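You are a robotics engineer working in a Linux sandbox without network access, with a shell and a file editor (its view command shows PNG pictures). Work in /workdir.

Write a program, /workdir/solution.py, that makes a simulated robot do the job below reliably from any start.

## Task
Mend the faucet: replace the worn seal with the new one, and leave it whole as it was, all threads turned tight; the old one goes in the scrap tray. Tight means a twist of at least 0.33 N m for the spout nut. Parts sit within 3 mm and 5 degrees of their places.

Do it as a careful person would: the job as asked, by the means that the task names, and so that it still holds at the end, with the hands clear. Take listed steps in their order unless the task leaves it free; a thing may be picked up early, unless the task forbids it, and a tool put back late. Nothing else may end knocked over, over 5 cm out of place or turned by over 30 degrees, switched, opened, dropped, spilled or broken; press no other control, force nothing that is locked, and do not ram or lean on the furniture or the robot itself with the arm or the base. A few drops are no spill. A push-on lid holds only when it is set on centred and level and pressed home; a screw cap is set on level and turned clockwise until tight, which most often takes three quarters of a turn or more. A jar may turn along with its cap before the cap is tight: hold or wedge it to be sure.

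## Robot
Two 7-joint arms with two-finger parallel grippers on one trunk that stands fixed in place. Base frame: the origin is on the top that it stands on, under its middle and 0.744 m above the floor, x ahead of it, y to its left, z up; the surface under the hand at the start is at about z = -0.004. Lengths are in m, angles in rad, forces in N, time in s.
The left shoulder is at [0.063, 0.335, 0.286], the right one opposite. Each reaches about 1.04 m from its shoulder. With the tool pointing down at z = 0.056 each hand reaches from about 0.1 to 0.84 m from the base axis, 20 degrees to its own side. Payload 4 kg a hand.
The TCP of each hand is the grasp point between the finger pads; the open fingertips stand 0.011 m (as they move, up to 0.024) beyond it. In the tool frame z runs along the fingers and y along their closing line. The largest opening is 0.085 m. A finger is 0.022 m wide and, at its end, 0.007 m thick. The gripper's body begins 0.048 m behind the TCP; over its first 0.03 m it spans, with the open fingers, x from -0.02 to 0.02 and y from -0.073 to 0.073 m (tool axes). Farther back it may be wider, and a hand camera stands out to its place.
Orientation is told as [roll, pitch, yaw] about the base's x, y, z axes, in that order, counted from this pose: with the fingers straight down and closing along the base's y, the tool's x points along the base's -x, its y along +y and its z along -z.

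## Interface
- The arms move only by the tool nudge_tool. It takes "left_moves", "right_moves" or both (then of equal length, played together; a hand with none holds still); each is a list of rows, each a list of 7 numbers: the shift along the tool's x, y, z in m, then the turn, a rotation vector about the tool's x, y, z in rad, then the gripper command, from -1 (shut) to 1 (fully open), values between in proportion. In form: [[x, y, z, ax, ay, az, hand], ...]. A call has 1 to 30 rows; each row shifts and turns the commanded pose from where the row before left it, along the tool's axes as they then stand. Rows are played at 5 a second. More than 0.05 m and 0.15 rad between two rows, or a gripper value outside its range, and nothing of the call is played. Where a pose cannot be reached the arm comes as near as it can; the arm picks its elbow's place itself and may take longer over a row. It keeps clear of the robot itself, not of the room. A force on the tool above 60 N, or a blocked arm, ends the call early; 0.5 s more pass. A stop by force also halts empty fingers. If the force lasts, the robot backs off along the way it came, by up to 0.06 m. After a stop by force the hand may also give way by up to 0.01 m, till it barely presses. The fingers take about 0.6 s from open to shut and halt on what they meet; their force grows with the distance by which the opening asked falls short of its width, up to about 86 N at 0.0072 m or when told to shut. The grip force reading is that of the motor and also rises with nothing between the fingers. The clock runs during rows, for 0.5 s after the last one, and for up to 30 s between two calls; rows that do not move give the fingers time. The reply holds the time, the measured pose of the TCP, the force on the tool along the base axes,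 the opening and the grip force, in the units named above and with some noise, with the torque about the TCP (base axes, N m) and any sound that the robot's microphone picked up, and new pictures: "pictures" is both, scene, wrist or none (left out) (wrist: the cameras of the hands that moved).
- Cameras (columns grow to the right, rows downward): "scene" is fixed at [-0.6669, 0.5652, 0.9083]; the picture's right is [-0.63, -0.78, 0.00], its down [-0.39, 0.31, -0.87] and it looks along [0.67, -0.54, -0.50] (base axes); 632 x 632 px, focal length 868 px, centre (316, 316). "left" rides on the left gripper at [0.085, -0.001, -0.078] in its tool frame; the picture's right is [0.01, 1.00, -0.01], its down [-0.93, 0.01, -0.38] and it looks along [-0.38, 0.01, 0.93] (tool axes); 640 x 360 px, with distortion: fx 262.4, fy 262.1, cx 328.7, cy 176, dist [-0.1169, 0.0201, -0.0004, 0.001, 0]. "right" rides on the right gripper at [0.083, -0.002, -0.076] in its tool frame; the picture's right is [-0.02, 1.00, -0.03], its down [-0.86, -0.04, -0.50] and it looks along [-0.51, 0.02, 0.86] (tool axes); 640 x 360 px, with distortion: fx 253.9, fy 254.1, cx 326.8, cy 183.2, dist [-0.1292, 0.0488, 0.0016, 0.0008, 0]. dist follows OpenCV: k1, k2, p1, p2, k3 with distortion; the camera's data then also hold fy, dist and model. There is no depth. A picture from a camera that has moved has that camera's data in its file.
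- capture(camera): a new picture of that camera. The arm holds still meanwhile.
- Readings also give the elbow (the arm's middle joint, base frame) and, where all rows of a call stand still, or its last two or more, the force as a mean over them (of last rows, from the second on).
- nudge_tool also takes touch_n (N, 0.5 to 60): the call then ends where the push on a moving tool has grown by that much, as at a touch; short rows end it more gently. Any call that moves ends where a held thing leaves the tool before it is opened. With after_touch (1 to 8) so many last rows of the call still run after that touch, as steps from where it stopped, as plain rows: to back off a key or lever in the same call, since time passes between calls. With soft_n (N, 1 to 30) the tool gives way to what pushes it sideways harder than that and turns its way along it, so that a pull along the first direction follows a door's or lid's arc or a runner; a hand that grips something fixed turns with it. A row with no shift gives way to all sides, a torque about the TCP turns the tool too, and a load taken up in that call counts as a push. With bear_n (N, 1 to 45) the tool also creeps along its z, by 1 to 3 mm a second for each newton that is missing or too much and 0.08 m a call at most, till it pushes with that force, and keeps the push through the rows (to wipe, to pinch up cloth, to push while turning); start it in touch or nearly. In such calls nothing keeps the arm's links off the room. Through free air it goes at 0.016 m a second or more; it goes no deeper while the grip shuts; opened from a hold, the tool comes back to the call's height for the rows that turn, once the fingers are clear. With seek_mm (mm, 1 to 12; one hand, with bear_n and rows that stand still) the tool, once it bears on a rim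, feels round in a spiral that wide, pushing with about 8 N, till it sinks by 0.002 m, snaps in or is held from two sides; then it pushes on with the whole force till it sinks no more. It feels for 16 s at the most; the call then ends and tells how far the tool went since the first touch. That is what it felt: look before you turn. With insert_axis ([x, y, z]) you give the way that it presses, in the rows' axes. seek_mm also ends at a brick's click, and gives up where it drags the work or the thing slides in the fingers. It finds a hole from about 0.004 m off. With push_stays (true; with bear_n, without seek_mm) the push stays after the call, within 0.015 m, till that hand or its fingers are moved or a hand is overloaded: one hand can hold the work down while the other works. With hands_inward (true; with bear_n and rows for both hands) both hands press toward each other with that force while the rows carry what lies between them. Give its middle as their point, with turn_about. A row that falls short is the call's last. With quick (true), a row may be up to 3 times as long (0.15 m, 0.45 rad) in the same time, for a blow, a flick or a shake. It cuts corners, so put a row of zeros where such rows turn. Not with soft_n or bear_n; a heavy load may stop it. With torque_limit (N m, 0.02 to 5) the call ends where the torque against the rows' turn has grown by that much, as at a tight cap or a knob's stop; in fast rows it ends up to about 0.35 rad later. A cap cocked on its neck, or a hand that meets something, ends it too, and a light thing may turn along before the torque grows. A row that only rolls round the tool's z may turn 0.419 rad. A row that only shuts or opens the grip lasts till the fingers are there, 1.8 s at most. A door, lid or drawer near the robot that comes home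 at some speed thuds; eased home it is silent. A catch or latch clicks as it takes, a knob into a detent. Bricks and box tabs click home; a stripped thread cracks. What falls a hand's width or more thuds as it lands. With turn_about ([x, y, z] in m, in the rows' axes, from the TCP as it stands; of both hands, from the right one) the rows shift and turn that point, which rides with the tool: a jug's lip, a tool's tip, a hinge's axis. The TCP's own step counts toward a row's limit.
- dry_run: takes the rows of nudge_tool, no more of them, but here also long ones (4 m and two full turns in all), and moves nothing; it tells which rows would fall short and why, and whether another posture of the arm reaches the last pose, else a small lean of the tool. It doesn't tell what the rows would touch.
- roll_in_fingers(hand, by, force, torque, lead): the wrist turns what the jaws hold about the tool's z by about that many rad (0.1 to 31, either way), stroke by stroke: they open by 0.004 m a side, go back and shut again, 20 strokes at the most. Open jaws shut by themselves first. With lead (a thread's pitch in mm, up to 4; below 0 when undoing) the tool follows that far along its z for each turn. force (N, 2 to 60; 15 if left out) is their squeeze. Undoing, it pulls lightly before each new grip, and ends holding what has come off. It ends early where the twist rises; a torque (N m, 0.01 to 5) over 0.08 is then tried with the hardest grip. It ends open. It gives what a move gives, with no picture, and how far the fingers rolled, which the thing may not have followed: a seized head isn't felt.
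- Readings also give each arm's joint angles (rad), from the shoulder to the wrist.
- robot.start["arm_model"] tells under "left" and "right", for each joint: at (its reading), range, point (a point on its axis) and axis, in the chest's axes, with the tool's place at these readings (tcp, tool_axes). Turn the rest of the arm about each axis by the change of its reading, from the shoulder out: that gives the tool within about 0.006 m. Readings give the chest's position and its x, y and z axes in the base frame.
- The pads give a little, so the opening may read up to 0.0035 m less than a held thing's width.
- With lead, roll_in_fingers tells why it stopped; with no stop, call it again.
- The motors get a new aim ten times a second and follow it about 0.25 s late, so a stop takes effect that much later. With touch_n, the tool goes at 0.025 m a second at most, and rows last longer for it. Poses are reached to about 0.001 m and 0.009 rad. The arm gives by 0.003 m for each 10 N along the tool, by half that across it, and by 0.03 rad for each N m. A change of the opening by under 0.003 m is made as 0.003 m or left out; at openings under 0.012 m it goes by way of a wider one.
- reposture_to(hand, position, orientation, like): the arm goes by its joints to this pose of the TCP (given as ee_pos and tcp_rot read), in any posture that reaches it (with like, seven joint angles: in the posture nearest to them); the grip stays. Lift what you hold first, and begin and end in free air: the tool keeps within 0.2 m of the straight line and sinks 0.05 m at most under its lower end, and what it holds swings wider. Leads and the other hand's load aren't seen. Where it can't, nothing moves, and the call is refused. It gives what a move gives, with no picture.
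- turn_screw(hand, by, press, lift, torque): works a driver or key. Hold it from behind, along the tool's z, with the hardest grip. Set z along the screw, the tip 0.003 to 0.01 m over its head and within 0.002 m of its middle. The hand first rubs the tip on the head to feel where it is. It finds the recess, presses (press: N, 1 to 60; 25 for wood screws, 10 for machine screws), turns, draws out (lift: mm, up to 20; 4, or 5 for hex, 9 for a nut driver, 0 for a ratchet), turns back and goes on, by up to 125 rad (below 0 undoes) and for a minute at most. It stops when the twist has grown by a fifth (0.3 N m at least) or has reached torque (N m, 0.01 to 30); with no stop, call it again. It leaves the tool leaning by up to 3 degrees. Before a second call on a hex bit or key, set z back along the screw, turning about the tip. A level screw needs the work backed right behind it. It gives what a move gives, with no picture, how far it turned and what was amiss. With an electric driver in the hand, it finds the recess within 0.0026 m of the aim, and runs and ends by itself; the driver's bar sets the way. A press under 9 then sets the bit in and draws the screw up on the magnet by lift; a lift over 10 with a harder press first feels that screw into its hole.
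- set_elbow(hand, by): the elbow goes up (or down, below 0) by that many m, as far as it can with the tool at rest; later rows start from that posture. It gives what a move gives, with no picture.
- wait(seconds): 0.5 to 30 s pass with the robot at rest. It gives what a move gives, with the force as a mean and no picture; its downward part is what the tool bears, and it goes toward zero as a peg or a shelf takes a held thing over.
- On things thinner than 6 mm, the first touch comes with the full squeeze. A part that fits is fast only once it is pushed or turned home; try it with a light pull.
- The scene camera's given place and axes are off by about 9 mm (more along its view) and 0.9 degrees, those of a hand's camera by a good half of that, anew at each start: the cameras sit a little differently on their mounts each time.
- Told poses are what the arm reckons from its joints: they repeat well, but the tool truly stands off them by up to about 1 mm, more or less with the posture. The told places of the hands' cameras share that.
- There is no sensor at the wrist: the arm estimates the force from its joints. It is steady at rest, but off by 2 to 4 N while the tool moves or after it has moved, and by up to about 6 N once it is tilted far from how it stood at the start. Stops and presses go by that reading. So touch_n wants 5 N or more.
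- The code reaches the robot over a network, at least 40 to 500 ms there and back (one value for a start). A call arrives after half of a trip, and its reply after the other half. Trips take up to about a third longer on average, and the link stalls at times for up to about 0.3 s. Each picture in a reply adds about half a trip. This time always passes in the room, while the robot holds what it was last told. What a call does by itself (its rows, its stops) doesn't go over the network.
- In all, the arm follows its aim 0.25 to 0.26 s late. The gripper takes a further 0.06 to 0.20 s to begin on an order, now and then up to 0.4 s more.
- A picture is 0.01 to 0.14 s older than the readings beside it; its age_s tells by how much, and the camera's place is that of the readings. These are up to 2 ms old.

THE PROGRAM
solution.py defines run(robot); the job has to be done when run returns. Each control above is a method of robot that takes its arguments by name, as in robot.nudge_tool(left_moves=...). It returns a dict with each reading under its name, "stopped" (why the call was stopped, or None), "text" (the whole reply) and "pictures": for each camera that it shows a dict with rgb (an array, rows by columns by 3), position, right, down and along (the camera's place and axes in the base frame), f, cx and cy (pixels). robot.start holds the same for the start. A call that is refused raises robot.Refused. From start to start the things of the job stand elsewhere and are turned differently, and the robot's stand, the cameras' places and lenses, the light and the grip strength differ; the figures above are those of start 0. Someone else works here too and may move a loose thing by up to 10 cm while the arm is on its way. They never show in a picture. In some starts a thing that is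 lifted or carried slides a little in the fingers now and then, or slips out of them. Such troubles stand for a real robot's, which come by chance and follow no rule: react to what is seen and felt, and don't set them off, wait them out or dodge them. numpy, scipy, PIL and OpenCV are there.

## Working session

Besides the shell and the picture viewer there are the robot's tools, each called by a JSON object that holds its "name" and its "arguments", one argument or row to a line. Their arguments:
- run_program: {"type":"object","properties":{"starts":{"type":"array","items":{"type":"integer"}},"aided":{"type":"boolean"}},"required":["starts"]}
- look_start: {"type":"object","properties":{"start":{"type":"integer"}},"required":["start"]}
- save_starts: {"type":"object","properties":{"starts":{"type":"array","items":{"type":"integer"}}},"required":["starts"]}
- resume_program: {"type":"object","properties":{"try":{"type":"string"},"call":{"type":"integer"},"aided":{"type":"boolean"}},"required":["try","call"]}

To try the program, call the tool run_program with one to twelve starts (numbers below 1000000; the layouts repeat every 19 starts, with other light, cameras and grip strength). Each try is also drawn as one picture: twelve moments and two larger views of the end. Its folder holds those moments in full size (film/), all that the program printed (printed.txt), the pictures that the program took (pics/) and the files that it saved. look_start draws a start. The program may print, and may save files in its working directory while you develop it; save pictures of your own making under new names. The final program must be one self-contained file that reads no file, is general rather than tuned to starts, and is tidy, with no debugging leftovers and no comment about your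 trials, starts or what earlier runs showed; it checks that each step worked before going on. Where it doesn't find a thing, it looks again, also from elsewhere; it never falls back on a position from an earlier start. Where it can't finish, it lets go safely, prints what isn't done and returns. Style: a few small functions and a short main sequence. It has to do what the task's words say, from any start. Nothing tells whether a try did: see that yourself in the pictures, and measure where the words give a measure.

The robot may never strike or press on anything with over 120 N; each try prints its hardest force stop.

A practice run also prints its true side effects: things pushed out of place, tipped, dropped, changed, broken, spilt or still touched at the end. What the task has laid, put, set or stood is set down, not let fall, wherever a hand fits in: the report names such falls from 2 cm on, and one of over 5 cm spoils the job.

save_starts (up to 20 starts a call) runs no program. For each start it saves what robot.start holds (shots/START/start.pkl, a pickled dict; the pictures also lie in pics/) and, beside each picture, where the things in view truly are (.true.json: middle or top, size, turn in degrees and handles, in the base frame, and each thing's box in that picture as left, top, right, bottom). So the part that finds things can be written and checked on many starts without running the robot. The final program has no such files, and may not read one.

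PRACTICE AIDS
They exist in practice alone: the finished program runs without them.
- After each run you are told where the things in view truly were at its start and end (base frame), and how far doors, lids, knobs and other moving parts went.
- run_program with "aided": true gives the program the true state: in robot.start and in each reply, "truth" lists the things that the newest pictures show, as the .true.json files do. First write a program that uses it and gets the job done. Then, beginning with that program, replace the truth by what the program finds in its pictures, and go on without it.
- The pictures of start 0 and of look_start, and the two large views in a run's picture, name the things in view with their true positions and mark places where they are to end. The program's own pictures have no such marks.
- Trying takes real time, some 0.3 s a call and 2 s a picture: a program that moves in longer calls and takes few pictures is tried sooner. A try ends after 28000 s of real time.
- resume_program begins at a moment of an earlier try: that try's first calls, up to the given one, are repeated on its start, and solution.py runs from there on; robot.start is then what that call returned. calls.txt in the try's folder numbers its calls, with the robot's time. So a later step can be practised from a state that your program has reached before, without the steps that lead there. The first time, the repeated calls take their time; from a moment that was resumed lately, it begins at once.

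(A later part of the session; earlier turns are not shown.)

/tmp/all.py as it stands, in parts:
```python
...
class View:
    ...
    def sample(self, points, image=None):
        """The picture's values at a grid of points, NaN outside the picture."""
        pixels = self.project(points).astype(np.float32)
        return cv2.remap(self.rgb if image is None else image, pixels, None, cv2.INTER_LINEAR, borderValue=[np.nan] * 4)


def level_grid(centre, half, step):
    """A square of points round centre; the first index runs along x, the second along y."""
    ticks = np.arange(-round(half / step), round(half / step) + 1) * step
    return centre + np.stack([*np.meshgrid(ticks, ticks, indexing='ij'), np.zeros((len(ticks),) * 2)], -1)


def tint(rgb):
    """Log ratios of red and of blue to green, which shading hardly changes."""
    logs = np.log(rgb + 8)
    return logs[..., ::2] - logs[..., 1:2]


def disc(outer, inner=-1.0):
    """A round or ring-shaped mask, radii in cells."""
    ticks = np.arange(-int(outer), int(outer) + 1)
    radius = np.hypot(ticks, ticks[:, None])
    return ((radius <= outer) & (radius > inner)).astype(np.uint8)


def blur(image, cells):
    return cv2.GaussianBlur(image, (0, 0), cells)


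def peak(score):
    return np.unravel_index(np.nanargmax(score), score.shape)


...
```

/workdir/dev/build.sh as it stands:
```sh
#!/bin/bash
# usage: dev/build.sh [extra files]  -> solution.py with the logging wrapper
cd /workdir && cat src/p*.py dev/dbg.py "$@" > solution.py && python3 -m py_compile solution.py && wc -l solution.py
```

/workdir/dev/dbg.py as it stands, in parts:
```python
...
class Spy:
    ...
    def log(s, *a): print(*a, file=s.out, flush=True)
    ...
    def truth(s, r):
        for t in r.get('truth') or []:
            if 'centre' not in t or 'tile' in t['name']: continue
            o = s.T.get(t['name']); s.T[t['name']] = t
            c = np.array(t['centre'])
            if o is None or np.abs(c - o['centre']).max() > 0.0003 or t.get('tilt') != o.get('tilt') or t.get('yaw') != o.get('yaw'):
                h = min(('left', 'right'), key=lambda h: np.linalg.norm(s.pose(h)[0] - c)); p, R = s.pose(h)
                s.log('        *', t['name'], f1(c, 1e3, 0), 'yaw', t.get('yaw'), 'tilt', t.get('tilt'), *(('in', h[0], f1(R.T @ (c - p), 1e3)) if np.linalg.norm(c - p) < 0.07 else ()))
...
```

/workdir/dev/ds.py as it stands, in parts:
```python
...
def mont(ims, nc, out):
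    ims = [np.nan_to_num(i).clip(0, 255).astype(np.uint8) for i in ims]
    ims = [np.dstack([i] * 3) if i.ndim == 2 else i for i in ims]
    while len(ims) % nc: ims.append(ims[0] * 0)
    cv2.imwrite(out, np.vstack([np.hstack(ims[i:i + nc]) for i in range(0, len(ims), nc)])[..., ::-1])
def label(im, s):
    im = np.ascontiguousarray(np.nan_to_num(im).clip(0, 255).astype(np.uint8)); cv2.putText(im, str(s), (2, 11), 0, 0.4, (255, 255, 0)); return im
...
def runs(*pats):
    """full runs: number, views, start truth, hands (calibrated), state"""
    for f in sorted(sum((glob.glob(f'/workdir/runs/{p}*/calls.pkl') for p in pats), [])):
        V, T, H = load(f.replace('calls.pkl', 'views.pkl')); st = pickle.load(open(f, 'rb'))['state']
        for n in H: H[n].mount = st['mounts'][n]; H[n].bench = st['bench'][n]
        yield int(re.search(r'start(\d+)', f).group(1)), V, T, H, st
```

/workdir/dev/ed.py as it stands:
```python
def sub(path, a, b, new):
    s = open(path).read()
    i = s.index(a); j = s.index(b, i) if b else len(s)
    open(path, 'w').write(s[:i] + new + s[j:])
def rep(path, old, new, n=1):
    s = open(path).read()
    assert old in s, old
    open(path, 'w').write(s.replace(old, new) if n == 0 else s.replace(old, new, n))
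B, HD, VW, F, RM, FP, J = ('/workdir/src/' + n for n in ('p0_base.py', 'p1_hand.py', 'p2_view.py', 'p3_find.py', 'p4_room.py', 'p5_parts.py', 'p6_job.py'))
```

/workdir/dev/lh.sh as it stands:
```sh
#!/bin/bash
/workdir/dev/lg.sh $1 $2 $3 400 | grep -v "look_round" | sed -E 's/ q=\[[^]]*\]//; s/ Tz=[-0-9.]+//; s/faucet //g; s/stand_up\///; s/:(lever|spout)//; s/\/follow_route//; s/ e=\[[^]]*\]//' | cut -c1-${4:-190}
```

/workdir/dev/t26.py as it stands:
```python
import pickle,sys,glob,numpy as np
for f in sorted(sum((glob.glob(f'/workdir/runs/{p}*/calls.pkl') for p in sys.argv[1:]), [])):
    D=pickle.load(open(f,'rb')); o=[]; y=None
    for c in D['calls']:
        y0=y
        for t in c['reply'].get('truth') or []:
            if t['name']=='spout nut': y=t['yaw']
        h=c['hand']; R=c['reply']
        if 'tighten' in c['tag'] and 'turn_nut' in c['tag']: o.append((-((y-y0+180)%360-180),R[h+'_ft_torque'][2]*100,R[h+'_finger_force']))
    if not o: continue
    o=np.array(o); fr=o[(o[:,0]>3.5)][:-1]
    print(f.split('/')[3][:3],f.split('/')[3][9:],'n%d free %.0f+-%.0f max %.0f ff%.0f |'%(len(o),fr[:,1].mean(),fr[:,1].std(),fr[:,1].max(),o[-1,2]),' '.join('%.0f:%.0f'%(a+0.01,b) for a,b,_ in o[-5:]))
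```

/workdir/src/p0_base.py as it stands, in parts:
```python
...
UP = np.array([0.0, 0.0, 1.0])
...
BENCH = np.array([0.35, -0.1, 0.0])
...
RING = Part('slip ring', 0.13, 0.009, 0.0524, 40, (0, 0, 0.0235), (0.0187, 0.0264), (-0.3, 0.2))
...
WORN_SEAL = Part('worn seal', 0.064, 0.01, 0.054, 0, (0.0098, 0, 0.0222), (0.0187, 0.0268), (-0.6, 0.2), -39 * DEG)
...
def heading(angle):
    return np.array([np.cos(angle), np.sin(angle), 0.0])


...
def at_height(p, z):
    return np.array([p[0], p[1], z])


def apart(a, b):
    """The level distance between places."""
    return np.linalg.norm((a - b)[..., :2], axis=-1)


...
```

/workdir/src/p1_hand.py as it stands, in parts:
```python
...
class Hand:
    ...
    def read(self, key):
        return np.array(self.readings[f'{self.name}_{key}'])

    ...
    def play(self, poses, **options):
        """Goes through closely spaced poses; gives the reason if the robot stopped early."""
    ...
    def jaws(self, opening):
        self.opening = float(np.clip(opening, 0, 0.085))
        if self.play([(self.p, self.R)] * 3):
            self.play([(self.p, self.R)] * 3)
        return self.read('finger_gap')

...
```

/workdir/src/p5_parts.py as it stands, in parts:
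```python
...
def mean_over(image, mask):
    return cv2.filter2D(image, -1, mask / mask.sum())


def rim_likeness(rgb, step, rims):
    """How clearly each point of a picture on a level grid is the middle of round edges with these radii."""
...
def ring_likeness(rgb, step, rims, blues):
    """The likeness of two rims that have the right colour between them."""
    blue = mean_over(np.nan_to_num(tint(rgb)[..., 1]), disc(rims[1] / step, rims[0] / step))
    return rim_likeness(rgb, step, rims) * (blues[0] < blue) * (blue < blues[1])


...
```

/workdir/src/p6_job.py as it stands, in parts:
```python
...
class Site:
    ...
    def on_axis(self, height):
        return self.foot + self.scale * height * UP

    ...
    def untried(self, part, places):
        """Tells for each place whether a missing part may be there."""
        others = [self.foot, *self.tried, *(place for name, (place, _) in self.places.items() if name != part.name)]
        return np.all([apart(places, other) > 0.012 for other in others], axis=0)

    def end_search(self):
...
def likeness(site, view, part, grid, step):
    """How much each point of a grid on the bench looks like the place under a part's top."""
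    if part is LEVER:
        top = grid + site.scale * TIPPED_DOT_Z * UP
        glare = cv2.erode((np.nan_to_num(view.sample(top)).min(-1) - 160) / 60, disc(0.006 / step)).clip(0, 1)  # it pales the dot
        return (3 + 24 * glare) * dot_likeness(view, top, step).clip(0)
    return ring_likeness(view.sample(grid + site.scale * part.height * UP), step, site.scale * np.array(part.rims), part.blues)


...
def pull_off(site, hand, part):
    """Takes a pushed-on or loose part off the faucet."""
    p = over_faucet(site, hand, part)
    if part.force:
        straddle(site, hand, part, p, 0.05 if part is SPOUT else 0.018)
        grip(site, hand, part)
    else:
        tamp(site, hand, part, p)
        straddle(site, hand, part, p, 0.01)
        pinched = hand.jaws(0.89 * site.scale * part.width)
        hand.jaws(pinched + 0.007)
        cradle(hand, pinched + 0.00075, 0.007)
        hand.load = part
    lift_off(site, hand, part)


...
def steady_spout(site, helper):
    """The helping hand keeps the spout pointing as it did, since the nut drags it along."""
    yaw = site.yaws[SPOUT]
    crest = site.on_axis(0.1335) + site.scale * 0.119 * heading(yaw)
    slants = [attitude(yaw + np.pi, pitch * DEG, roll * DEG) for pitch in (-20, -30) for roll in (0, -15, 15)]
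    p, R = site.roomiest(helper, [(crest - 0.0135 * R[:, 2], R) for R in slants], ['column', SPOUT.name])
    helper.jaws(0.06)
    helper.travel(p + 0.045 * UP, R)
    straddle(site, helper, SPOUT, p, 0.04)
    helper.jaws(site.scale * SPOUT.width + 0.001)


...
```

View /workdir/v/a.png

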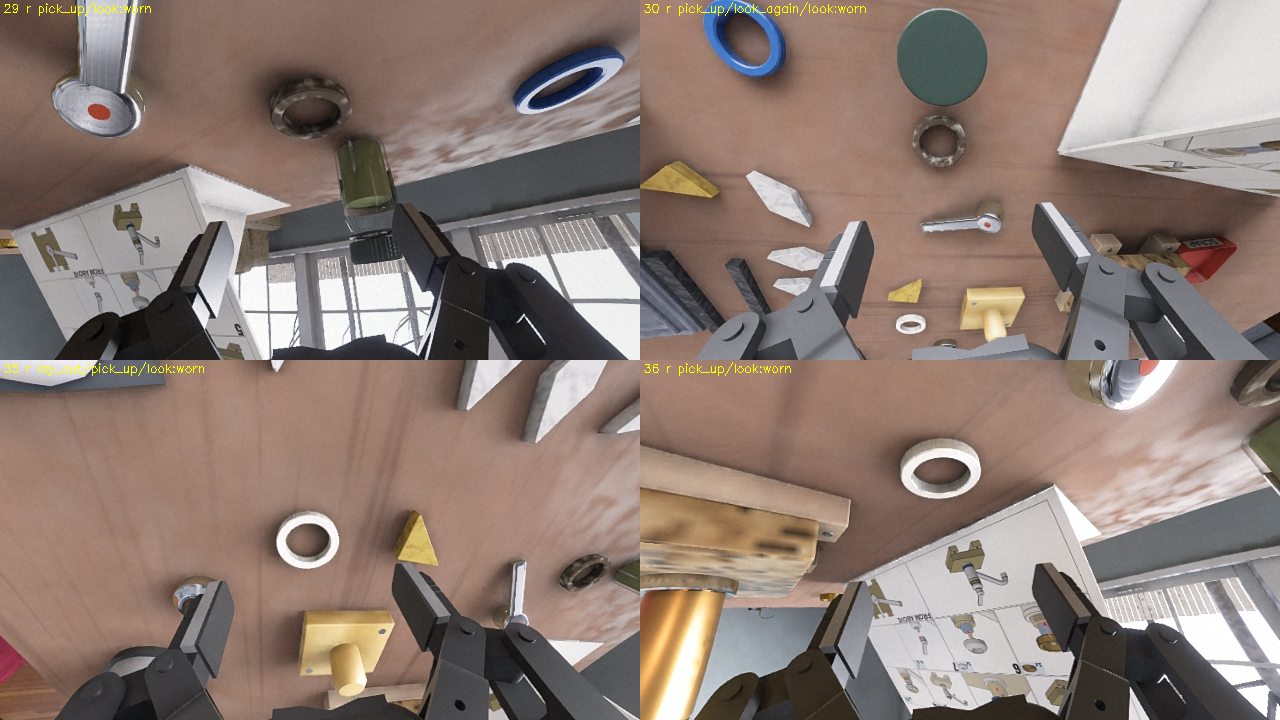

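```bash
cd /workdir && cat > dev/t28.py <<'E'
exec(open('/workdir/dev/ds.py').read())
# every close/far view of worn seal / slip ring on the bench: rim score and band brightness
ims=[]
for n,V,T,H,st in runs(*sys.argv[2:]):
    if st['scale'] is None: continue
    s=st['scale']; z0=st['foot'][2]
    for i,v in enumerate(V):
        part={'worn':WORN_SEAL,'ring':RING}[sys.argv[1]]
        t=v.truth.get(part.name)
        if not t or t['centre'][2]>z0+0.0075 or not v.tag.endswith(sys.argv[1]): continue
        c=at_height(t['centre'],z0+s*part.height)
        step=0.0005 if 'round' not in v.tag else 0.0015
        g=level_grid(c,0.05,step); rgb=v.sample(g)
        r=apart(g,c)
        if not np.isfinite(rgb[r<0.036]).all(): continue
        sc=rim_likeness(rgb,step,s*np.array(part.rims))*(r<0.006)
        L=np.log(rgb[...,1]+8); b=np.log(v.hand.bench[1]+8)
        band=L[(r>s*0.0187)&(r<s*0.0268)].mean(); hole=L[r<0.01].mean(); out=L[(r>0.032)&(r<0.036)].mean()
        print(n,i,v.tag[-28:],'rim %.2f band-bench %.2f band-hole %.2f band-out %.2f'%(sc.max(),band-b,band-hole,band-out), tint(rgb)[(r>s*0.0187)&(r<s*0.0268)].mean(0))
        ims.append(label(cv2.resize(np.nan_to_num(rgb),(130,130)),f'{n} {i}'))
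mont(ims[:80],10,'/workdir/v/a.png')
E
python3 dev/t28.py worn 03 04
```

```text
137 44 look_round/look:worn rim 0.23 band-bench -0.28 band-hole -0.01 band-out -0.15 [ 0.168 -0.09 ]
137 45 look_round/look:worn rim 0.24 band-bench -0.28 band-hole -0.02 band-out -0.18 [ 0.172 -0.096]
137 46 look_round/look:worn rim 0.23 band-bench -0.33 band-hole -0.02 band-out -0.14 [ 0.178 -0.103]
137 47 look_round/look:worn rim 0.18 band-bench -0.31 band-hole -0.08 band-out -0.18 [ 0.182 -0.11 ]
139 45 look_round/look:worn rim 0.29 band-bench 0.01 band-hole 0.14 band-out 0.01 [ 0.124 -0.184]
139 46 look_round/look:worn rim 0.19 band-bench 0.01 band-hole 0.12 band-out -0.01 [ 0.117 -0.194]
139 47 look_round/look:worn rim 0.20 band-bench -0.08 band-hole 0.12 band-out -0.01 [ 0.117 -0.186]
141 44 look_round/look:worn rim 0.30 band-bench -0.62 band-hole 0.04 band-out 0.07 [ 0.135 -0.125]
141 45 look_round/look:worn rim 0.30 band-bench -0.43 band-hole 0.08 band-out 0.11 [ 0.128 -0.118]
141 46 look_round/look:worn rim 0.32 band-bench -0.48 band-hole 0.12 band-out 0.15 [ 0.127 -0.114]
141 47 look_round/look:worn rim 0.21 band-bench -0.49 band-hole 0.04 band-out 0.08 [ 0.131 -0.114]
142 44 look_round/look:worn rim 0.18 band-bench -0.34 band-hole 0.10 band-out 0.01 [ 0.06  -0.266]
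142 45 look_round/look:worn rim 0.19 band-bench -0.21 band-hole 0.09 band-out 0.01 [ 0.065 -0.27 ]
142 46 look_round/look:worn rim 0.23 band-bench -0.35 band-hole 0.09 band-out 0.01 [ 0.066 -0.283]
142 47 look_round/look:worn rim 0.21 band-bench -0.38 band-hole 0.05 band-out -0.05 [ 0.063 -0.263]
213 25 ok_over/look_round/look:worn rim 0.29 band-bench -0.19 band-hole 0.15 band-out -0.11 [ 0.137 -0.094]
213 26 ok_over/look_round/look:worn rim 0.36 band-bench -0.29 band-hole 0.08 band-out -0.20 [ 0.153 -0.104]
213 27 ok_over/look_round/look:worn rim 0.35 band-bench -0.40 band-hole -0.03 band-out -0.31 [ 0.153 -0.107]
213 28 ok_over/look_round/look:worn rim 0.28 band-bench -0.18 band-hole 0.14 band-out -0.18 [ 0.134 -0.094]
213 29 pick_up/look:worn rim 0.37 band-bench -0.48 band-hole 0.54 band-out -0.09 [ 0.139 -0.095]
213 30 pick_up/look_again/look:worn rim 0.32 band-bench -0.25 band-hole 0.13 band-out -0.14 [ 0.13  -0.096]
213 31 ok_over/look_round/look:worn rim 0.27 band-bench -0.24 band-hole 0.24 band-out -0.12 [ 0.142 -0.095]
213 32 ok_over/look_round/look:worn rim 0.35 band-bench -0.39 band-hole 0.04 band-out -0.33 [ 0.159 -0.103]
213 33 ok_over/look_round/look:worn rim 0.34 band-bench -0.35 band-hole 0.10 band-out -0.28 [ 0.149 -0.1  ]
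213 35 lay_out/pick_up/look:worn rim 0.36 band-bench -0.30 band-hole 0.75 band-out -0.17 [ 0.128 -0.097]
```

View /workdir/v/a.png

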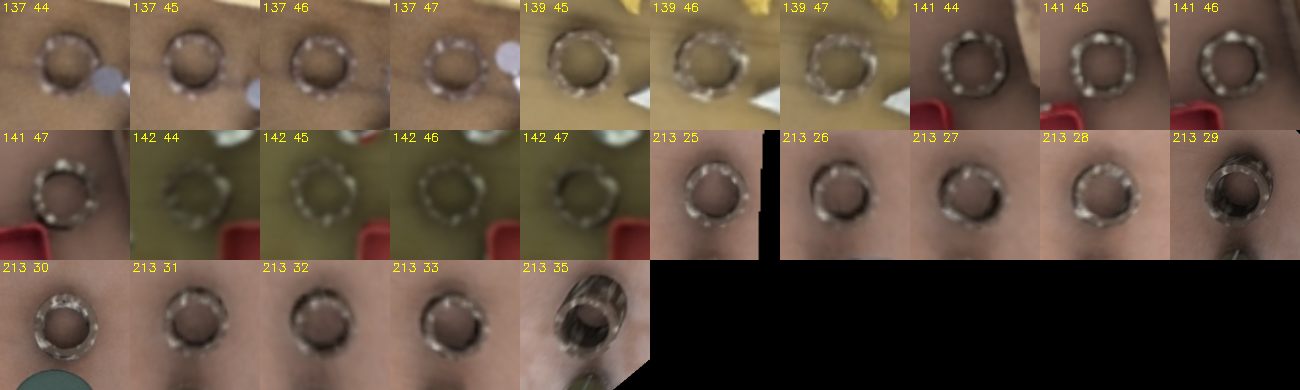

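```bash
cd /workdir && python3 dev/t28.py ring 03 04 | awk '{print $1,$2,$5,$7,$9,$11}' | sort -k4 -n | awk 'NR<=8 || NR%12==0'; cat > dev/t29.py <<'E'
exec(open('/workdir/dev/ds.py').read())
ims=[]
for n,V,T,H,st in runs('03*start137','03*start139','03*start141','03*start142','042_start213'):
    s=st['scale']; z0=st['foot'][2]; part=WORN_SEAL
    vs=[v for v in V if v.tag.endswith('look_round/look:worn') and v.truth[part.name]['centre'][2]<z0+0.008]
    for k in range(0,len(vs),4):
        views=vs[k:k+4]; t=np.array(views[-1].truth[part.name]['centre'])
        grid=level_grid(at_height(BENCH,z0+s*0.01),0.66,0.0015); step=0.0015
        out=[]
        for mode in 'rim','rim+dark','rim*rough':
            votes=[]
            for v in views:
                rgb=v.sample(grid); rims=s*np.array(part.rims)
                L=ring_likeness(rgb,step,rims,part.blues)
                light=np.nan_to_num(np.log((rgb[...,1]+8)/(v.hand.bench[1]+8)))
                band=disc(rims[1]/step,rims[0]/step)
                if mode!='rim': L=L*(mean_over(light,band)-mean_over(light,disc(0.037/step,0.032/step))<0.25)
                if mode=='rim*rough':
                    rough=np.abs(light-blur(light,1.5))
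                    b,h=mean_over(rough,band),mean_over(rough,disc(0.011/step))
                    L=L*((b-h)/(b+h+0.005)).clip(0)*2
                votes.append(cv2.dilate((2*L).clip(0,1),disc(2))**2)
            votes=np.array(votes); votes=blur(votes.sum(0)-0.8*votes.max(0),1)
            near=apart(grid,t)<0.008; far=apart(grid,t)>0.03
            for o in views[-1].truth.values():
                if 'centre' in o and o['name'] in('slip ring','spout nut','trim dome','new seal'): far&=apart(grid,np.array(o['centre']))>0.035
            fp=grid[peak(votes*far)]
            out.append('%s %.2f/%.2f'%(mode,(votes*near).max(),(votes*far).max()))
            ims.append(label(np.nanmean([v.sample(level_grid(fp,0.06,0.001)) for v in views],0),f'{n} {mode}'))
        print(n,*out,sep='  ')
mont(ims,9,'/workdir/v/a.png')
E
python3 dev/t29.py
```

```text
141 38 0.54 -0.20 0.85 0.12
141 37 0.48 -0.18 0.75 0.06
141 39 0.46 -0.10 0.85 0.17
141 36 0.52 -0.06 0.86 0.22
116 31 0.87 0.03 0.66 0.49
126 29 0.83 0.10 0.74 0.51
188 36 0.87 0.10 0.69 0.49
221 33 0.66 0.12 0.66 0.55
221 36 0.66 0.23 0.68 0.55
116 28 0.75 0.33 0.46 0.43
188 26 0.66 0.38 0.68 0.52
171 35 0.80 0.46 0.72 0.59
180 31 0.86 0.49 0.69 0.51
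192 31 0.90 0.55 0.68 0.63
117 28 0.85 0.62 0.68 0.52
137  rim 0.64/0.24  rim+dark 0.64/0.23  rim*rough 0.47/0.44
139  rim 0.45/0.38  rim+dark 0.45/0.38  rim*rough 0.65/0.78
141  rim 0.89/0.16  rim+dark 0.89/0.16  rim*rough 1.85/0.30
142  rim 0.43/0.22  rim+dark 0.43/0.21  rim*rough 0.55/0.18
213  rim 1.09/0.24  rim+dark 1.09/0.24  rim*rough 1.96/0.43
213  rim 0.89/0.22  rim+dark 0.89/0.22  rim*rough 1.48/0.40
```

View /workdir/v/a.png

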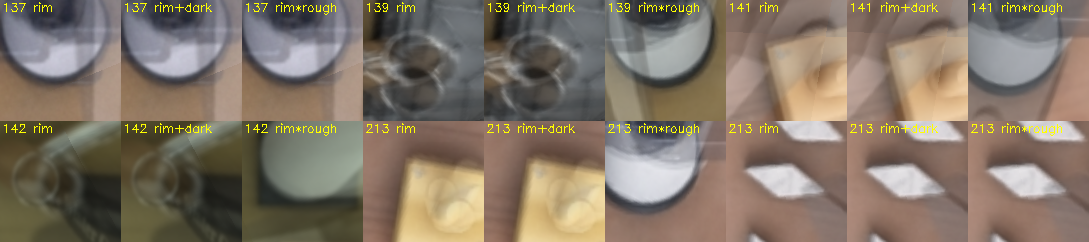

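```bash
cd /workdir && cp -r src old/src_ctx9a && python3 - <<'E'
exec(open('dev/ed.py').read())
rep(J,'''        others = [self.foot, *self.tried, *(place for name, (place, _) in self.places.items() if name != part.name)]
        return np.all([apart(places, other) > 0.012 for other in others], axis=0)
''','''        off_others = [apart(places, place) > 0.035 for name, (place, _) in self.places.items() if name != part.name]
        return np.all(off_others + [apart(places, place) > 0.012 for place in (self.foot, *self.tried)], axis=0)
''')
rep(J,'''    return ring_likeness(view.sample(grid + site.scale * part.height * UP), step, site.scale * np.array(part.rims), part.blues)
''','''    gain = 1.8 if part.name == WORN_SEAL.name else 1  # it is as dull as the bench
    return gain * ring_likeness(view.sample(grid + site.scale * part.height * UP), step, site.scale * np.array(part.rims), part.blues)
''')
rep(J,'''        pinched = hand.jaws(0.89 * site.scale * part.width)
        hand.jaws(pinched + 0.007)
''','''        before, pinched = hand.read('ee_pos'), hand.jaws(0.89 * site.scale * part.width)
        hand.play([(hand.p + 1.3 * (hand.read('ee_pos') - before) @ hand.R[:, 1] * hand.R[:, 1], hand.R)])  # the pinch draws it to the middle
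        hand.jaws(pinched + 0.007)
''')
E
grep -n "lever" runs/042_start218/log.txt | awk -F: '$1>480' | grep -v "circle\|look_round" | sed -E 's/ q=\[[^]]*\]//; s/ Tz=[-0-9.]+//; s/faucet //g; s/fit_lever\///; s/\/follow_route//' | cut -c1-175 | head -90
```

```text
616:411 t=1017.6 pick_up/jaws:lever l p=[274.8 149.7 239.3] a=[-0 0 0] e=[0.1 0.1 -0.6] er=[0 0 -1] F=[0 1 -2] g=84.7/85.0 ff=0.0   
618:412 t=1024.4 pick_up/hover/descend/travel:lever l p=[280.7 -152.0 370.2] a=[-158 -0 0] e=[0.6 0.2 0.2] er=[-3 2 1] F=[-0 1 -1] g=84.7/85.0 ff=0.1  
619:413 t=1026.9 pick_up/hover/descend/travel:lever l p=[255.5 -216.6 334.8] a=[-110 3 0] e=[1.4 0.3 -0.1] er=[0 -0 6] F=[-0 1 -3] g=84.7/85.0 ff=0.1  
620:414 t=1038.5 pick_up/hover/descend/travel:lever l p=[305.9 -131.3 88.9] a=[-110 27 0] e=[0.1 0.0 0.4] er=[-4 -1 3] F=[0 -2 -1] g=84.7/85.0 ff=0.1  
621:415 pick_up/look:lever pic 34
622:   sighted True lever [311.6 -120.0 -2.3] 249.2 err [-0.7 -0.2]
623:416 t=1040.0 pick_up/travel:lever l p=[307.1 -132.1 69.0] a=[-111 27 0] e=[-0.3 -0.8 0.5] er=[-6 0 0] F=[0 -0 -1] g=84.7/85.0 ff=0.0  
624:417 t=1041.8 pick_up/straddle/jaws:lever l p=[307.2 -131.9 68.9] a=[-111 27 0] e=[-0.1 -0.3 0.3] er=[-5 0 1] F=[0 -0 -1] g=50.8/50.5 ff=0.1   
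625:418 t=1042.9 pick_up/straddle/line:lever l p=[307.0 -131.4 58.7] a=[-111 27 0] e=[-0.4 -0.1 0.1] er=[-5 0 0] F=[1 -1 -0] g=50.8/50.5 ff=0.0   
626:419 t=1045.2 pick_up/straddle/sink:lever l p=[307.1 -131.1 28.2] a=[-111 27 0] e=[-0.2 0.2 -0.4] er=[-3 -1 1] F=[1 -1 -1] g=50.8/50.5 ff=0.0   
627:420 t=1047.0 pick_up/grip/jaws:lever l p=[307.1 -131.3 28.7] a=[-111 27 0] e=[-0.2 0.0 0.1] er=[-4 0 1] F=[1 -1 -1] g=30.4/8.7 ff=37.1   
628:421 t=1048.3 pick_up/line:lever l p=[307.8 -131.3 68.6] a=[-111 27 0] e=[0.5 0.0 0.0] er=[-4 0 1] F=[0 0 -2] g=30.4/8.7 ff=36.9   
629:        * lever [300 -155 48] yaw 160.0 tilt 26 in l [-31.5 1.0 7.2]
630:422 t=1055.1 press_on/put_on/lower_onto/over_faucet/travel:lever l p=[304.3 26.4 369.6] a=[87 -0 0] e=[-0.1 0.5 -0.4] er=[2 7 3] F=[0 1 -3] g=30.4/8.7 ff=36.1  
631:        * lever [305 58 363] yaw -1.0 tilt 0 in l [-31.6 0.6 6.7]
632:423 t=1059.1 press_on/put_on/lower_onto/over_faucet/travel:lever l p=[274.2 150.3 250.3] a=[-2 0 -0] e=[-0.4 0.6 -0.2] er=[-1 3 3] F=[-0 1 -2] g=30.4/8.7 ff=36.8  
633:        * lever [306 150 243] yaw -91.0 tilt 1 in l [-31.8 0.6 7.2]
634:424 t=1060.5 press_on/put_on/lower_onto/line:lever l p=[274.3 149.6 216.2] a=[-2 0 0] e=[-0.2 -0.1 -0.5] er=[0 3 2] F=[0 2 -2] g=30.4/8.7 ff=37.0   
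635:        * lever [306 150 209] yaw -91.0 tilt 1 in l [-31.7 1.3 7.1]
636:425 t=1063.3 press_on/put_on/lower_onto/sink:lever l p=[274.7 149.0 193.4] a=[-2 0 0] e=[0.3 -0.6 12.7] er=[0 2 2] F=[-0 1 -2] g=30.4/8.7 ff=36.7  STOP stopped in row 10 (
637:        * lever [307 149 187] yaw -91.0 tilt 1 in l [-32.3 0.9 6.3]
638:426 t=1064.9 press_on/put_on/let_go/jaws:lever l p=[274.6 149.0 193.4] a=[-2 0 0] e=[0.2 -0.6 0.0] er=[0 2 2] F=[-0 0 -2] g=42.3/42.5 ff=0.1   
639:        * lever [308 149 184] yaw -91.0 tilt 6 in l [-33.4 0.9 9.3]
640:427 t=1066.5 press_on/put_on/let_go/line:lever l p=[274.3 149.6 238.6] a=[-1 0 0] e=[-0.2 -0.0 0.2] er=[0 1 4] F=[1 1 -2] g=42.3/42.5 ff=0.1   
641:428 t=1068.2 press_on/jaws:lever l p=[274.3 149.5 238.3] a=[-2 0 0] e=[-0.1 -0.1 -0.2] er=[0 2 2] F=[1 1 -2] g=8.8/9.2 ff=0.0   
642:429 t=1069.2 press_on/line:lever l p=[274.8 149.4 233.4] a=[-1 0 0] e=[0.3 -0.3 -0.2] er=[0 1 4] F=[0 1 -1] g=8.8/9.2 ff=0.2   
643:430 t=1075.5 press_on/sink:lever l p=[274.8 148.8 212.8] a=[-1 0 0] e=[0.2 -0.8 23.8] er=[0 2 3] F=[-0 2 1] g=8.8/9.2 ff=0.1  STOP stopped in row 28 (left hand): the force
644:        * lever [307 147 185] yaw -95.0 tilt 0 in l [-32.3 -1.0 27.7]
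645:431 t=1076.5 press_on/line:lever l p=[274.7 150.3 222.4] a=[-1 0 0] e=[0.1 0.7 -0.4] er=[0 2 3] F=[-0 1 -2] g=8.8/9.2 ff=0.1   
659:   ASTRAY lever the lever sits askew
660:445 t=1106.1 recover/recover/let_go/jaws:lever l p=[284.3 151.0 249.4] a=[10 -0 -0] e=[-0.0 -0.2 0.4] er=[-1 -4 0] F=[-0 1 -3] g=48.6/48.5 ff=0.1   
661:446 t=1107.0 recover/recover/let_go/line:lever l p=[284.4 151.2 258.9] a=[10 -0 -0] e=[0.1 -0.0 -0.1] er=[-1 -4 0] F=[-1 1 -3] g=48.6/48.5 ff=0.1   
662:447 t=1110.0 pull_off/over_faucet/travel:lever l p=[274.6 149.4 250.5] a=[-5 0 0] e=[0.0 -0.3 0.1] er=[2 -0 2] F=[-1 0 -2] g=48.6/48.5 ff=0.1  
663:448 t=1111.4 pull_off/straddle/jaws:lever l p=[274.5 149.4 250.5] a=[-5 -0 0] e=[-0.1 -0.2 0.0] er=[2 -2 4] F=[-1 0 -2] g=48.6/48.5 ff=0.1   
664:449 t=1112.5 pull_off/straddle/line:lever l p=[274.4 149.9 222.0] a=[-5 0 0] e=[-0.2 0.2 -0.7] er=[2 -0 2] F=[-1 1 -1] g=48.6/48.5 ff=0.2   
665:450 t=1114.9 pull_off/straddle/sink:lever l p=[274.5 149.8 192.8] a=[-5 0 0] e=[-0.0 0.0 0.1] er=[2 -0 2] F=[-1 -0 -2] g=48.6/48.5 ff=0.1   
666:451 t=1116.6 pull_off/grip/jaws:lever l p=[274.6 149.3 193.1] a=[-5 -0 -0] e=[0.1 -0.5 0.4] er=[-1 -2 4] F=[-2 -4 -2] g=30.4/8.7 ff=36.8   
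667:452 t=1118.6 pull_off/lift_off/line:lever l p=[274.4 150.1 216.9] a=[-5 0 0] e=[-0.1 0.3 0.2] er=[2 -0 4] F=[0 0 -3] g=30.4/8.7 ff=36.1   {'heard': 'pop'}
668:        * lever [306 148 209] yaw -95.0 tilt 0 in l [-31.7 0.8 7.9]
669:453 t=1119.6 pull_off/lift_off/line:lever l p=[274.2 149.4 221.8] a=[-5 0 0] e=[-0.4 -0.3 0.2] er=[1 -0 3] F=[-0 0 -3] g=30.4/8.7 ff=36.9   
670:        * lever [306 147 214] yaw -95.0 tilt 0 in l [-31.9 0.5 7.8]
671:454 t=1120.5 pull_off/lift_off/line:lever l p=[274.2 149.4 221.8] a=[-5 0 0] e=[-0.4 -0.3 0.2] er=[1 -0 3] F=[-0 0 -3] g=30.4/8.7 ff=36.5   
672:455 t=1121.9 pull_off/lift_off/grip/jaws:lever l p=[274.2 149.4 221.8] a=[-5 0 0] e=[-0.3 -0.2 0.2] er=[1 -0 3] F=[-0 -0 -3] g=30.4/8.7 ff=36.6   
673:456 t=1124.8 press_on/put_on/lower_onto/over_faucet/travel:lever l p=[274.6 149.8 251.0] a=[1 0 0] e=[0.0 0.2 0.6] er=[4 0 -3] F=[-1 0 -3] g=30.4/8.7 ff=36.7  
674:        * lever [306 151 243] yaw -89.0 tilt 0 in l [-31.4 0.8 8.0]
675:457 t=1126.2 press_on/put_on/lower_onto/line:lever l p=[274.6 150.0 216.2] a=[1 0 0] e=[0.0 0.3 -0.6] er=[4 0 -3] F=[-0 1 -3] g=30.4/8.7 ff=36.8   
676:        * lever [307 151 209] yaw -89.0 tilt 0 in l [-32.4 0.6 7.2]
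677:458 t=1128.8 press_on/put_on/lower_onto/sink:lever l p=[275.0 149.5 194.4] a=[1 0 0] e=[0.4 -0.3 13.7] er=[3 0 -3] F=[-1 -1 -1] g=30.4/8.7 ff=36.4  STOP stopped in row 10 
678:        * lever [307 151 186] yaw -89.0 tilt 0 in l [-32.0 1.1 8.4]
679:459 t=1130.6 press_on/put_on/let_go/jaws:lever l p=[275.0 149.4 194.4] a=[1 0 0] e=[0.4 -0.4 0.0] er=[3 0 -3] F=[-1 -1 -2] g=42.3/42.5 ff=0.1   
680:        * lever [308 151 184] yaw -87.0 tilt 6 in l [-33.0 1.2 10.4]
681:460 t=1132.2 press_on/put_on/let_go/line:lever l p=[274.0 149.8 239.0] a=[1 -0 0] e=[-0.6 0.0 -0.4] er=[1 -2 -1] F=[-1 1 -2] g=42.3/42.5 ff=0.0   
682:461 t=1133.7 press_on/jaws:lever l p=[274.0 149.4 239.7] a=[1 0 0] e=[-0.4 -0.4 0.4] er=[1 0 -3] F=[-0 0 -3] g=8.8/9.2 ff=0.1   
683:462 t=1134.6 press_on/line:lever l p=[274.4 149.9 233.3] a=[1 0 0] e=[-0.1 0.2 -0.3] er=[3 0 -3] F=[-1 0 -2] g=9.1/9.2 ff=0.1   
684:463 t=1140.7 press_on/sink:lever l p=[275.1 148.9 212.8] a=[1 -0 0] e=[0.6 -0.8 23.8] er=[6 -4 -2] F=[-1 2 1] g=3.8/9.2 ff=0.1  STOP stopped in row 27 (left hand): the for
685:        * lever [307 151 185] yaw -87.0 tilt 0 in l [-31.8 1.5 27.9]
686:464 t=1141.7 press_on/line:lever l p=[275.0 149.8 222.7] a=[1 0 0] e=[0.5 0.1 -0.1] er=[-1 0 -3] F=[-0 -0 -2] g=8.4/9.2 ff=0.1   
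700:   ASTRAY lever the lever sits askew
701:478 t=1171.0 recover/recover/let_go/jaws:lever l p=[284.0 151.3 248.7] a=[10 -0 0] e=[-0.3 -0.1 -0.1] er=[3 -2 -1] F=[0 3 -2] g=48.3/48.5 ff=0.1   
702:479 t=1172.0 recover/recover/let_go/line:lever l p=[283.9 151.4 259.4] a=[10 -0 0] e=[-0.4 -0.0 0.6] er=[3 -3 -1] F=[-1 1 -1] g=48.3/48.5 ff=0.1   
703:480 t=1174.8 pull_off/over_faucet/travel:lever l p=[274.0 149.2 250.5] a=[2 0 0] e=[-0.5 -0.5 0.0] er=[-0 1 1] F=[-0 1 -2] g=48.3/48.5 ff=0.1  
704:481 t=1176.1 pull_off/straddle/jaws:lever l p=[274.2 149.1 250.5] a=[2 0 -0] e=[-0.2 -0.5 0.0] er=[-2 1 1] F=[-0 1 -2] g=48.3/48.5 ff=0.0   
705:482 t=1177.2 pull_off/straddle/line:lever l p=[274.8 150.0 221.8] a=[2 0 0] e=[0.2 0.3 -0.9] er=[-0 1 1] F=[-0 -0 -1] g=48.3/48.5 ff=0.0   
706:483 t=1179.6 pull_off/straddle/sink:lever l p=[275.1 149.0 192.4] a=[2 0 -0] e=[0.5 -0.8 -0.3] er=[-2 1 1] F=[-1 0 -1] g=48.3/48.5 ff=0.1   
707:484 t=1181.4 pull_off/grip/jaws:lever l p=[275.1 149.1 192.6] a=[2 0 -0] e=[0.5 -0.7 -0.1] er=[-2 1 1] F=[-1 1 -0] g=30.4/8.7 ff=36.7   
708:485 t=1183.3 pull_off/lift_off/line:lever l p=[274.4 149.5 216.8] a=[2 0 -0] e=[-0.2 -0.3 0.1] er=[-2 1 1] F=[-1 0 -2] g=30.4/8.7 ff=36.4   {'heard': 'pop'}
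709:        * lever [306 151 210] yaw -87.0 tilt 0 in l [-31.6 0.2 6.8]
710:486 t=1184.3 pull_off/lift_off/line:lever l p=[275.1 150.2 222.1] a=[2 0 -0] e=[0.4 0.4 0.6] er=[-2 2 3] F=[0 1 -3] g=30.4/8.7 ff=37.2   
711:        * lever [307 152 215] yaw -87.0 tilt 0 in l [-32.0 0.5 7.0]
712:487 t=1185.2 pull_off/lift_off/line:lever l p=[275.0 150.0 221.9] a=[2 0 -0] e=[0.4 0.2 0.3] er=[-2 1 0] F=[-0 1 -3] g=30.4/8.7 ff=37.0   
713:        * lever [307 152 214] yaw -87.0 tilt 0 in l [-32.1 0.7 7.8]
714:488 t=1186.6 pull_off/lift_off/grip/jaws:lever l p=[275.0 150.0 221.9] a=[2 0 -0] e=[0.3 0.1 0.2] er=[-2 1 0] F=[-0 1 -3] g=30.4/8.7 ff=37.0   
715:489 t=1189.5 press_on/put_on/lower_onto/over_faucet/travel:lever l p=[273.5 149.7 250.1] a=[-2 0 0] e=[-1.1 -0.0 -0.4] er=[0 2 3] F=[-0 1 -3] g=30.4/8.7 ff=36.8  
716:        * lever [306 149 243] yaw -91.0 tilt 0 in l [-32.5 0.3 7.0]
717:490 t=1191.0 press_on/put_on/lower_onto/line:lever l p=[274.4 149.2 216.7] a=[-2 0 0] e=[-0.1 -0.5 -0.1] er=[0 3 2] F=[-1 -1 -3] g=30.4/8.7 ff=36.8   
718:        * lever [306 149 210] yaw -91.0 tilt 0 in l [-31.6 0.8 6.6]
719:491 t=1193.8 press_on/put_on/lower_onto/sink:lever l p=[275.2 149.6 193.9] a=[-2 0 0] e=[0.7 0.1 13.1] er=[0 3 2] F=[-1 1 0] g=30.4/8.7 ff=37.2  STOP stopped in row 10 (le
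720:        * lever [307 149 186] yaw -91.0 tilt 0 in l [-31.8 0.4 7.8]
721:492 t=1195.5 press_on/put_on/let_go/jaws:lever l p=[275.3 149.6 193.9] a=[-2 0 0] e=[0.8 0.1 0.0] er=[0 2 2] F=[-1 1 -1] g=42.3/42.5 ff=0.0   
722:        * lever [308 150 184] yaw -89.0 tilt 6 in l [-32.7 1.4 9.8]
723:493 t=1197.1 press_on/put_on/let_go/line:lever l p=[274.7 149.7 239.2] a=[-2 0 -0] e=[0.2 0.2 0.3] er=[-2 2 2] F=[-1 -1 -2] g=42.3/42.5 ff=0.0   
724:494 t=1198.9 press_on/jaws:lever l p=[274.7 149.5 239.1] a=[-2 0 0] e=[0.1 -0.1 0.1] er=[0 1 -8] F=[0 0 -1] g=8.8/9.2 ff=0.1   
725:495 t=1199.9 press_on/line:lever l p=[274.8 149.4 233.2] a=[-2 0 0] e=[0.2 -0.3 -0.4] er=[0 2 -8] F=[1 -0 -1] g=8.8/9.2 ff=0.0   
726:496 t=1205.8 press_on/sink:lever l p=[275.0 148.8 212.6] a=[-2 0 0] e=[0.4 -0.8 23.6] er=[7 1 -5] F=[-1 1 2] g=4.6/9.2 ff=0.6  STOP stopped in row 26 (left hand): the forc
727:        * lever [307 150 185] yaw -89.0 tilt 0 in l [-32.0 2.3 27.6]
728:497 t=1206.8 press_on/line:lever l p=[274.9 149.3 222.5] a=[-2 0 0] e=[0.3 -0.3 -0.1] er=[5 1 -6] F=[-0 1 -1] g=9.1/9.2 ff=0.1   
742:   ASTRAY lever the lever sits askew
743:511 t=1236.5 recover/recover/let_go/jaws:lever l p=[284.3 151.6 248.9] a=[10 -0 -0] e=[-0.1 0.2 0.0] er=[-2 -3 1] F=[-0 1 -3] g=47.9/48.5 ff=0.1   
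744:512 t=1237.5 recover/recover/let_go/line:lever l p=[284.0 151.7 258.8] a=[10 -0 -0] e=[-0.4 0.3 -0.1] er=[-2 -3 1] F=[-0 0 -2] g=47.9/48.5 ff=0.0   
745:513 t=1240.5 pull_off/over_faucet/travel:lever l p=[275.0 149.9 250.4] a=[1 -0 -0] e=[0.4 0.2 -0.0] er=[-2 -3 4] F=[0 0 -2] g=47.9/48.5 ff=0.1  
```

```bash
cd /workdir && python3 dev/t24.py 042 | cut -c1-200; python3 dev/t26.py 042 | cut -c1-220; dev/build.sh
```

```text
201 L11 est-true -0.3 sp-lv 74.5 foot -0.5 hand l -6.6 gap 3.0 ff 16 roll -14 | tang -1.0  0.0 -1.9 -2.2 -2.2 | end -2.2 rad -0.3 z  0.0
209 L 0 est-true  0.2 sp-lv 74.7 foot  0.2 hand l -4.1 gap 3.3 ff 18 roll -14 | tang  1.1  1.1  0.1  0.0  0.0 | end  0.0 rad  0.0 z  0.0
210 L 1 est-true  0.7 sp-lv 75.5 foot -0.4 hand l -19.1 gap 4.3 ff 18 roll -14 | tang  | end 297.2 rad 236.6 z -78.0
212 L 3 est-true  0.4 sp-lv 75.0 foot -0.4 hand l  0.8 gap 1.1 ff  0 roll  -0 | tang -2.2 -2.2  0.0  0.0  0.0 | end  0.0 rad  0.0 z -1.0
213 L 4 est-true  0.3 sp-lv 75.0 foot  0.1 hand l  1.1 gap 0.4 ff  0 roll   0 | tang  0.4  1.3  1.3  0.9  0.9 | end  0.9 rad -0.4 z  0.0
215 L 6 est-true  0.6 sp-lv 75.5 foot  0.3 hand l  1.2 gap 1.2 ff  0 roll   0 | tang  0.0 -0.9  0.9  0.5  0.5 | end  0.5 rad -1.3 z  2.0
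217 L 8 est-true  1.1 sp-lv 75.5 foot -0.4 hand l -3.6 gap 3.7 ff 18 roll -14 | tang  1.0  1.0  0.0 -1.0 -1.0 | end -1.0 rad -1.0 z  0.0
218 L 9 est-true  0.4 sp-lv 75.0 foot  0.3 hand l -3.1 gap 3.4 ff 17 roll -15 | tang -1.2 -1.2  1.0 -0.3 -0.3 | end -0.3 rad -1.0 z  1.0
221 L12 est-true  0.9 sp-lv 75.2 foot -0.2 hand l  2.1 gap 1.4 ff  0 roll  -0 | tang  1.0  1.0  1.0  1.0  1.0 | end  1.0 rad -1.0 z  0.0
223 L14 est-true  0.9 sp-lv 75.5 foot  0.3 hand l -3.2 gap 2.9 ff 19 roll -14 | tang  0.0  0.0  0.0  0.0  0.0 | end  0.0 rad  0.0 z  0.0
224 L15 est-true -1.2 sp-lv 74.7 foot  1.2 hand l -6.6 gap 2.9 ff 18 roll -15 | tang -1.0 -1.0 -1.9 -2.2 -2.2 | end -2.2 rad -0.5 z  0.0
227 L18 est-true  0.5 sp-lv 76.0 foot -0.5 hand l -78.3 gap 4.2 ff 18 roll -15 | tang  | end -5.8 rad -0.1 z  0.0
042 201 n38 free -3+-7 max 10 ff35 | 0:25 0:13 0:-1 0:29 3:63
042 209 n32 free 22+-14 max 69 ff72 | 14:60 5:69 4:41 3:94 3:116
042 212 n44 free -6+-11 max 40 ff72 | 15:-3 14:10 13:40 4:68 2:91
042 213 n34 free 6+-6 max 23 ff48 | 14:-4 14:5 14:23 11:82 2:127
042 215 n67 free 3+-9 max 20 ff65 | 14:10 15:1 14:7 13:74 0:59
042 217 n56 free -4+-11 max 21 ff41 | 0:30 0:3 0:8 0:-1 0:86
042 218 n47 free 2+-11 max 28 ff34 | 5:-1 4:25 3:29 5:64 1:153
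042 221 n35 free 11+-9 max 31 ff48 | 0:63 0:48 0:12 0:46 3:94
042 223 n40 free 14+-7 max 28 ff42 | 14:25 14:20 9:65 0:30 0:113
042 224 n28 free 6+-10 max 25 ff33 | 15:3 14:25 14:17 15:8 10:106
1497 solution.py
```

```bash
cd /workdir && python3 - <<'E'
exec(open('dev/ed.py').read())
rep(J,"site.on_axis(0.1335) + site.scale * 0.119 * heading(yaw)","site.on_axis(0.138) + site.scale * 0.121 * heading(yaw)")
rep(J,"crest - 0.0135 * R[:, 2]","crest - 0.0085 * R[:, 2]")
E
dev/build.sh
```

```text
1497 solution.py
```

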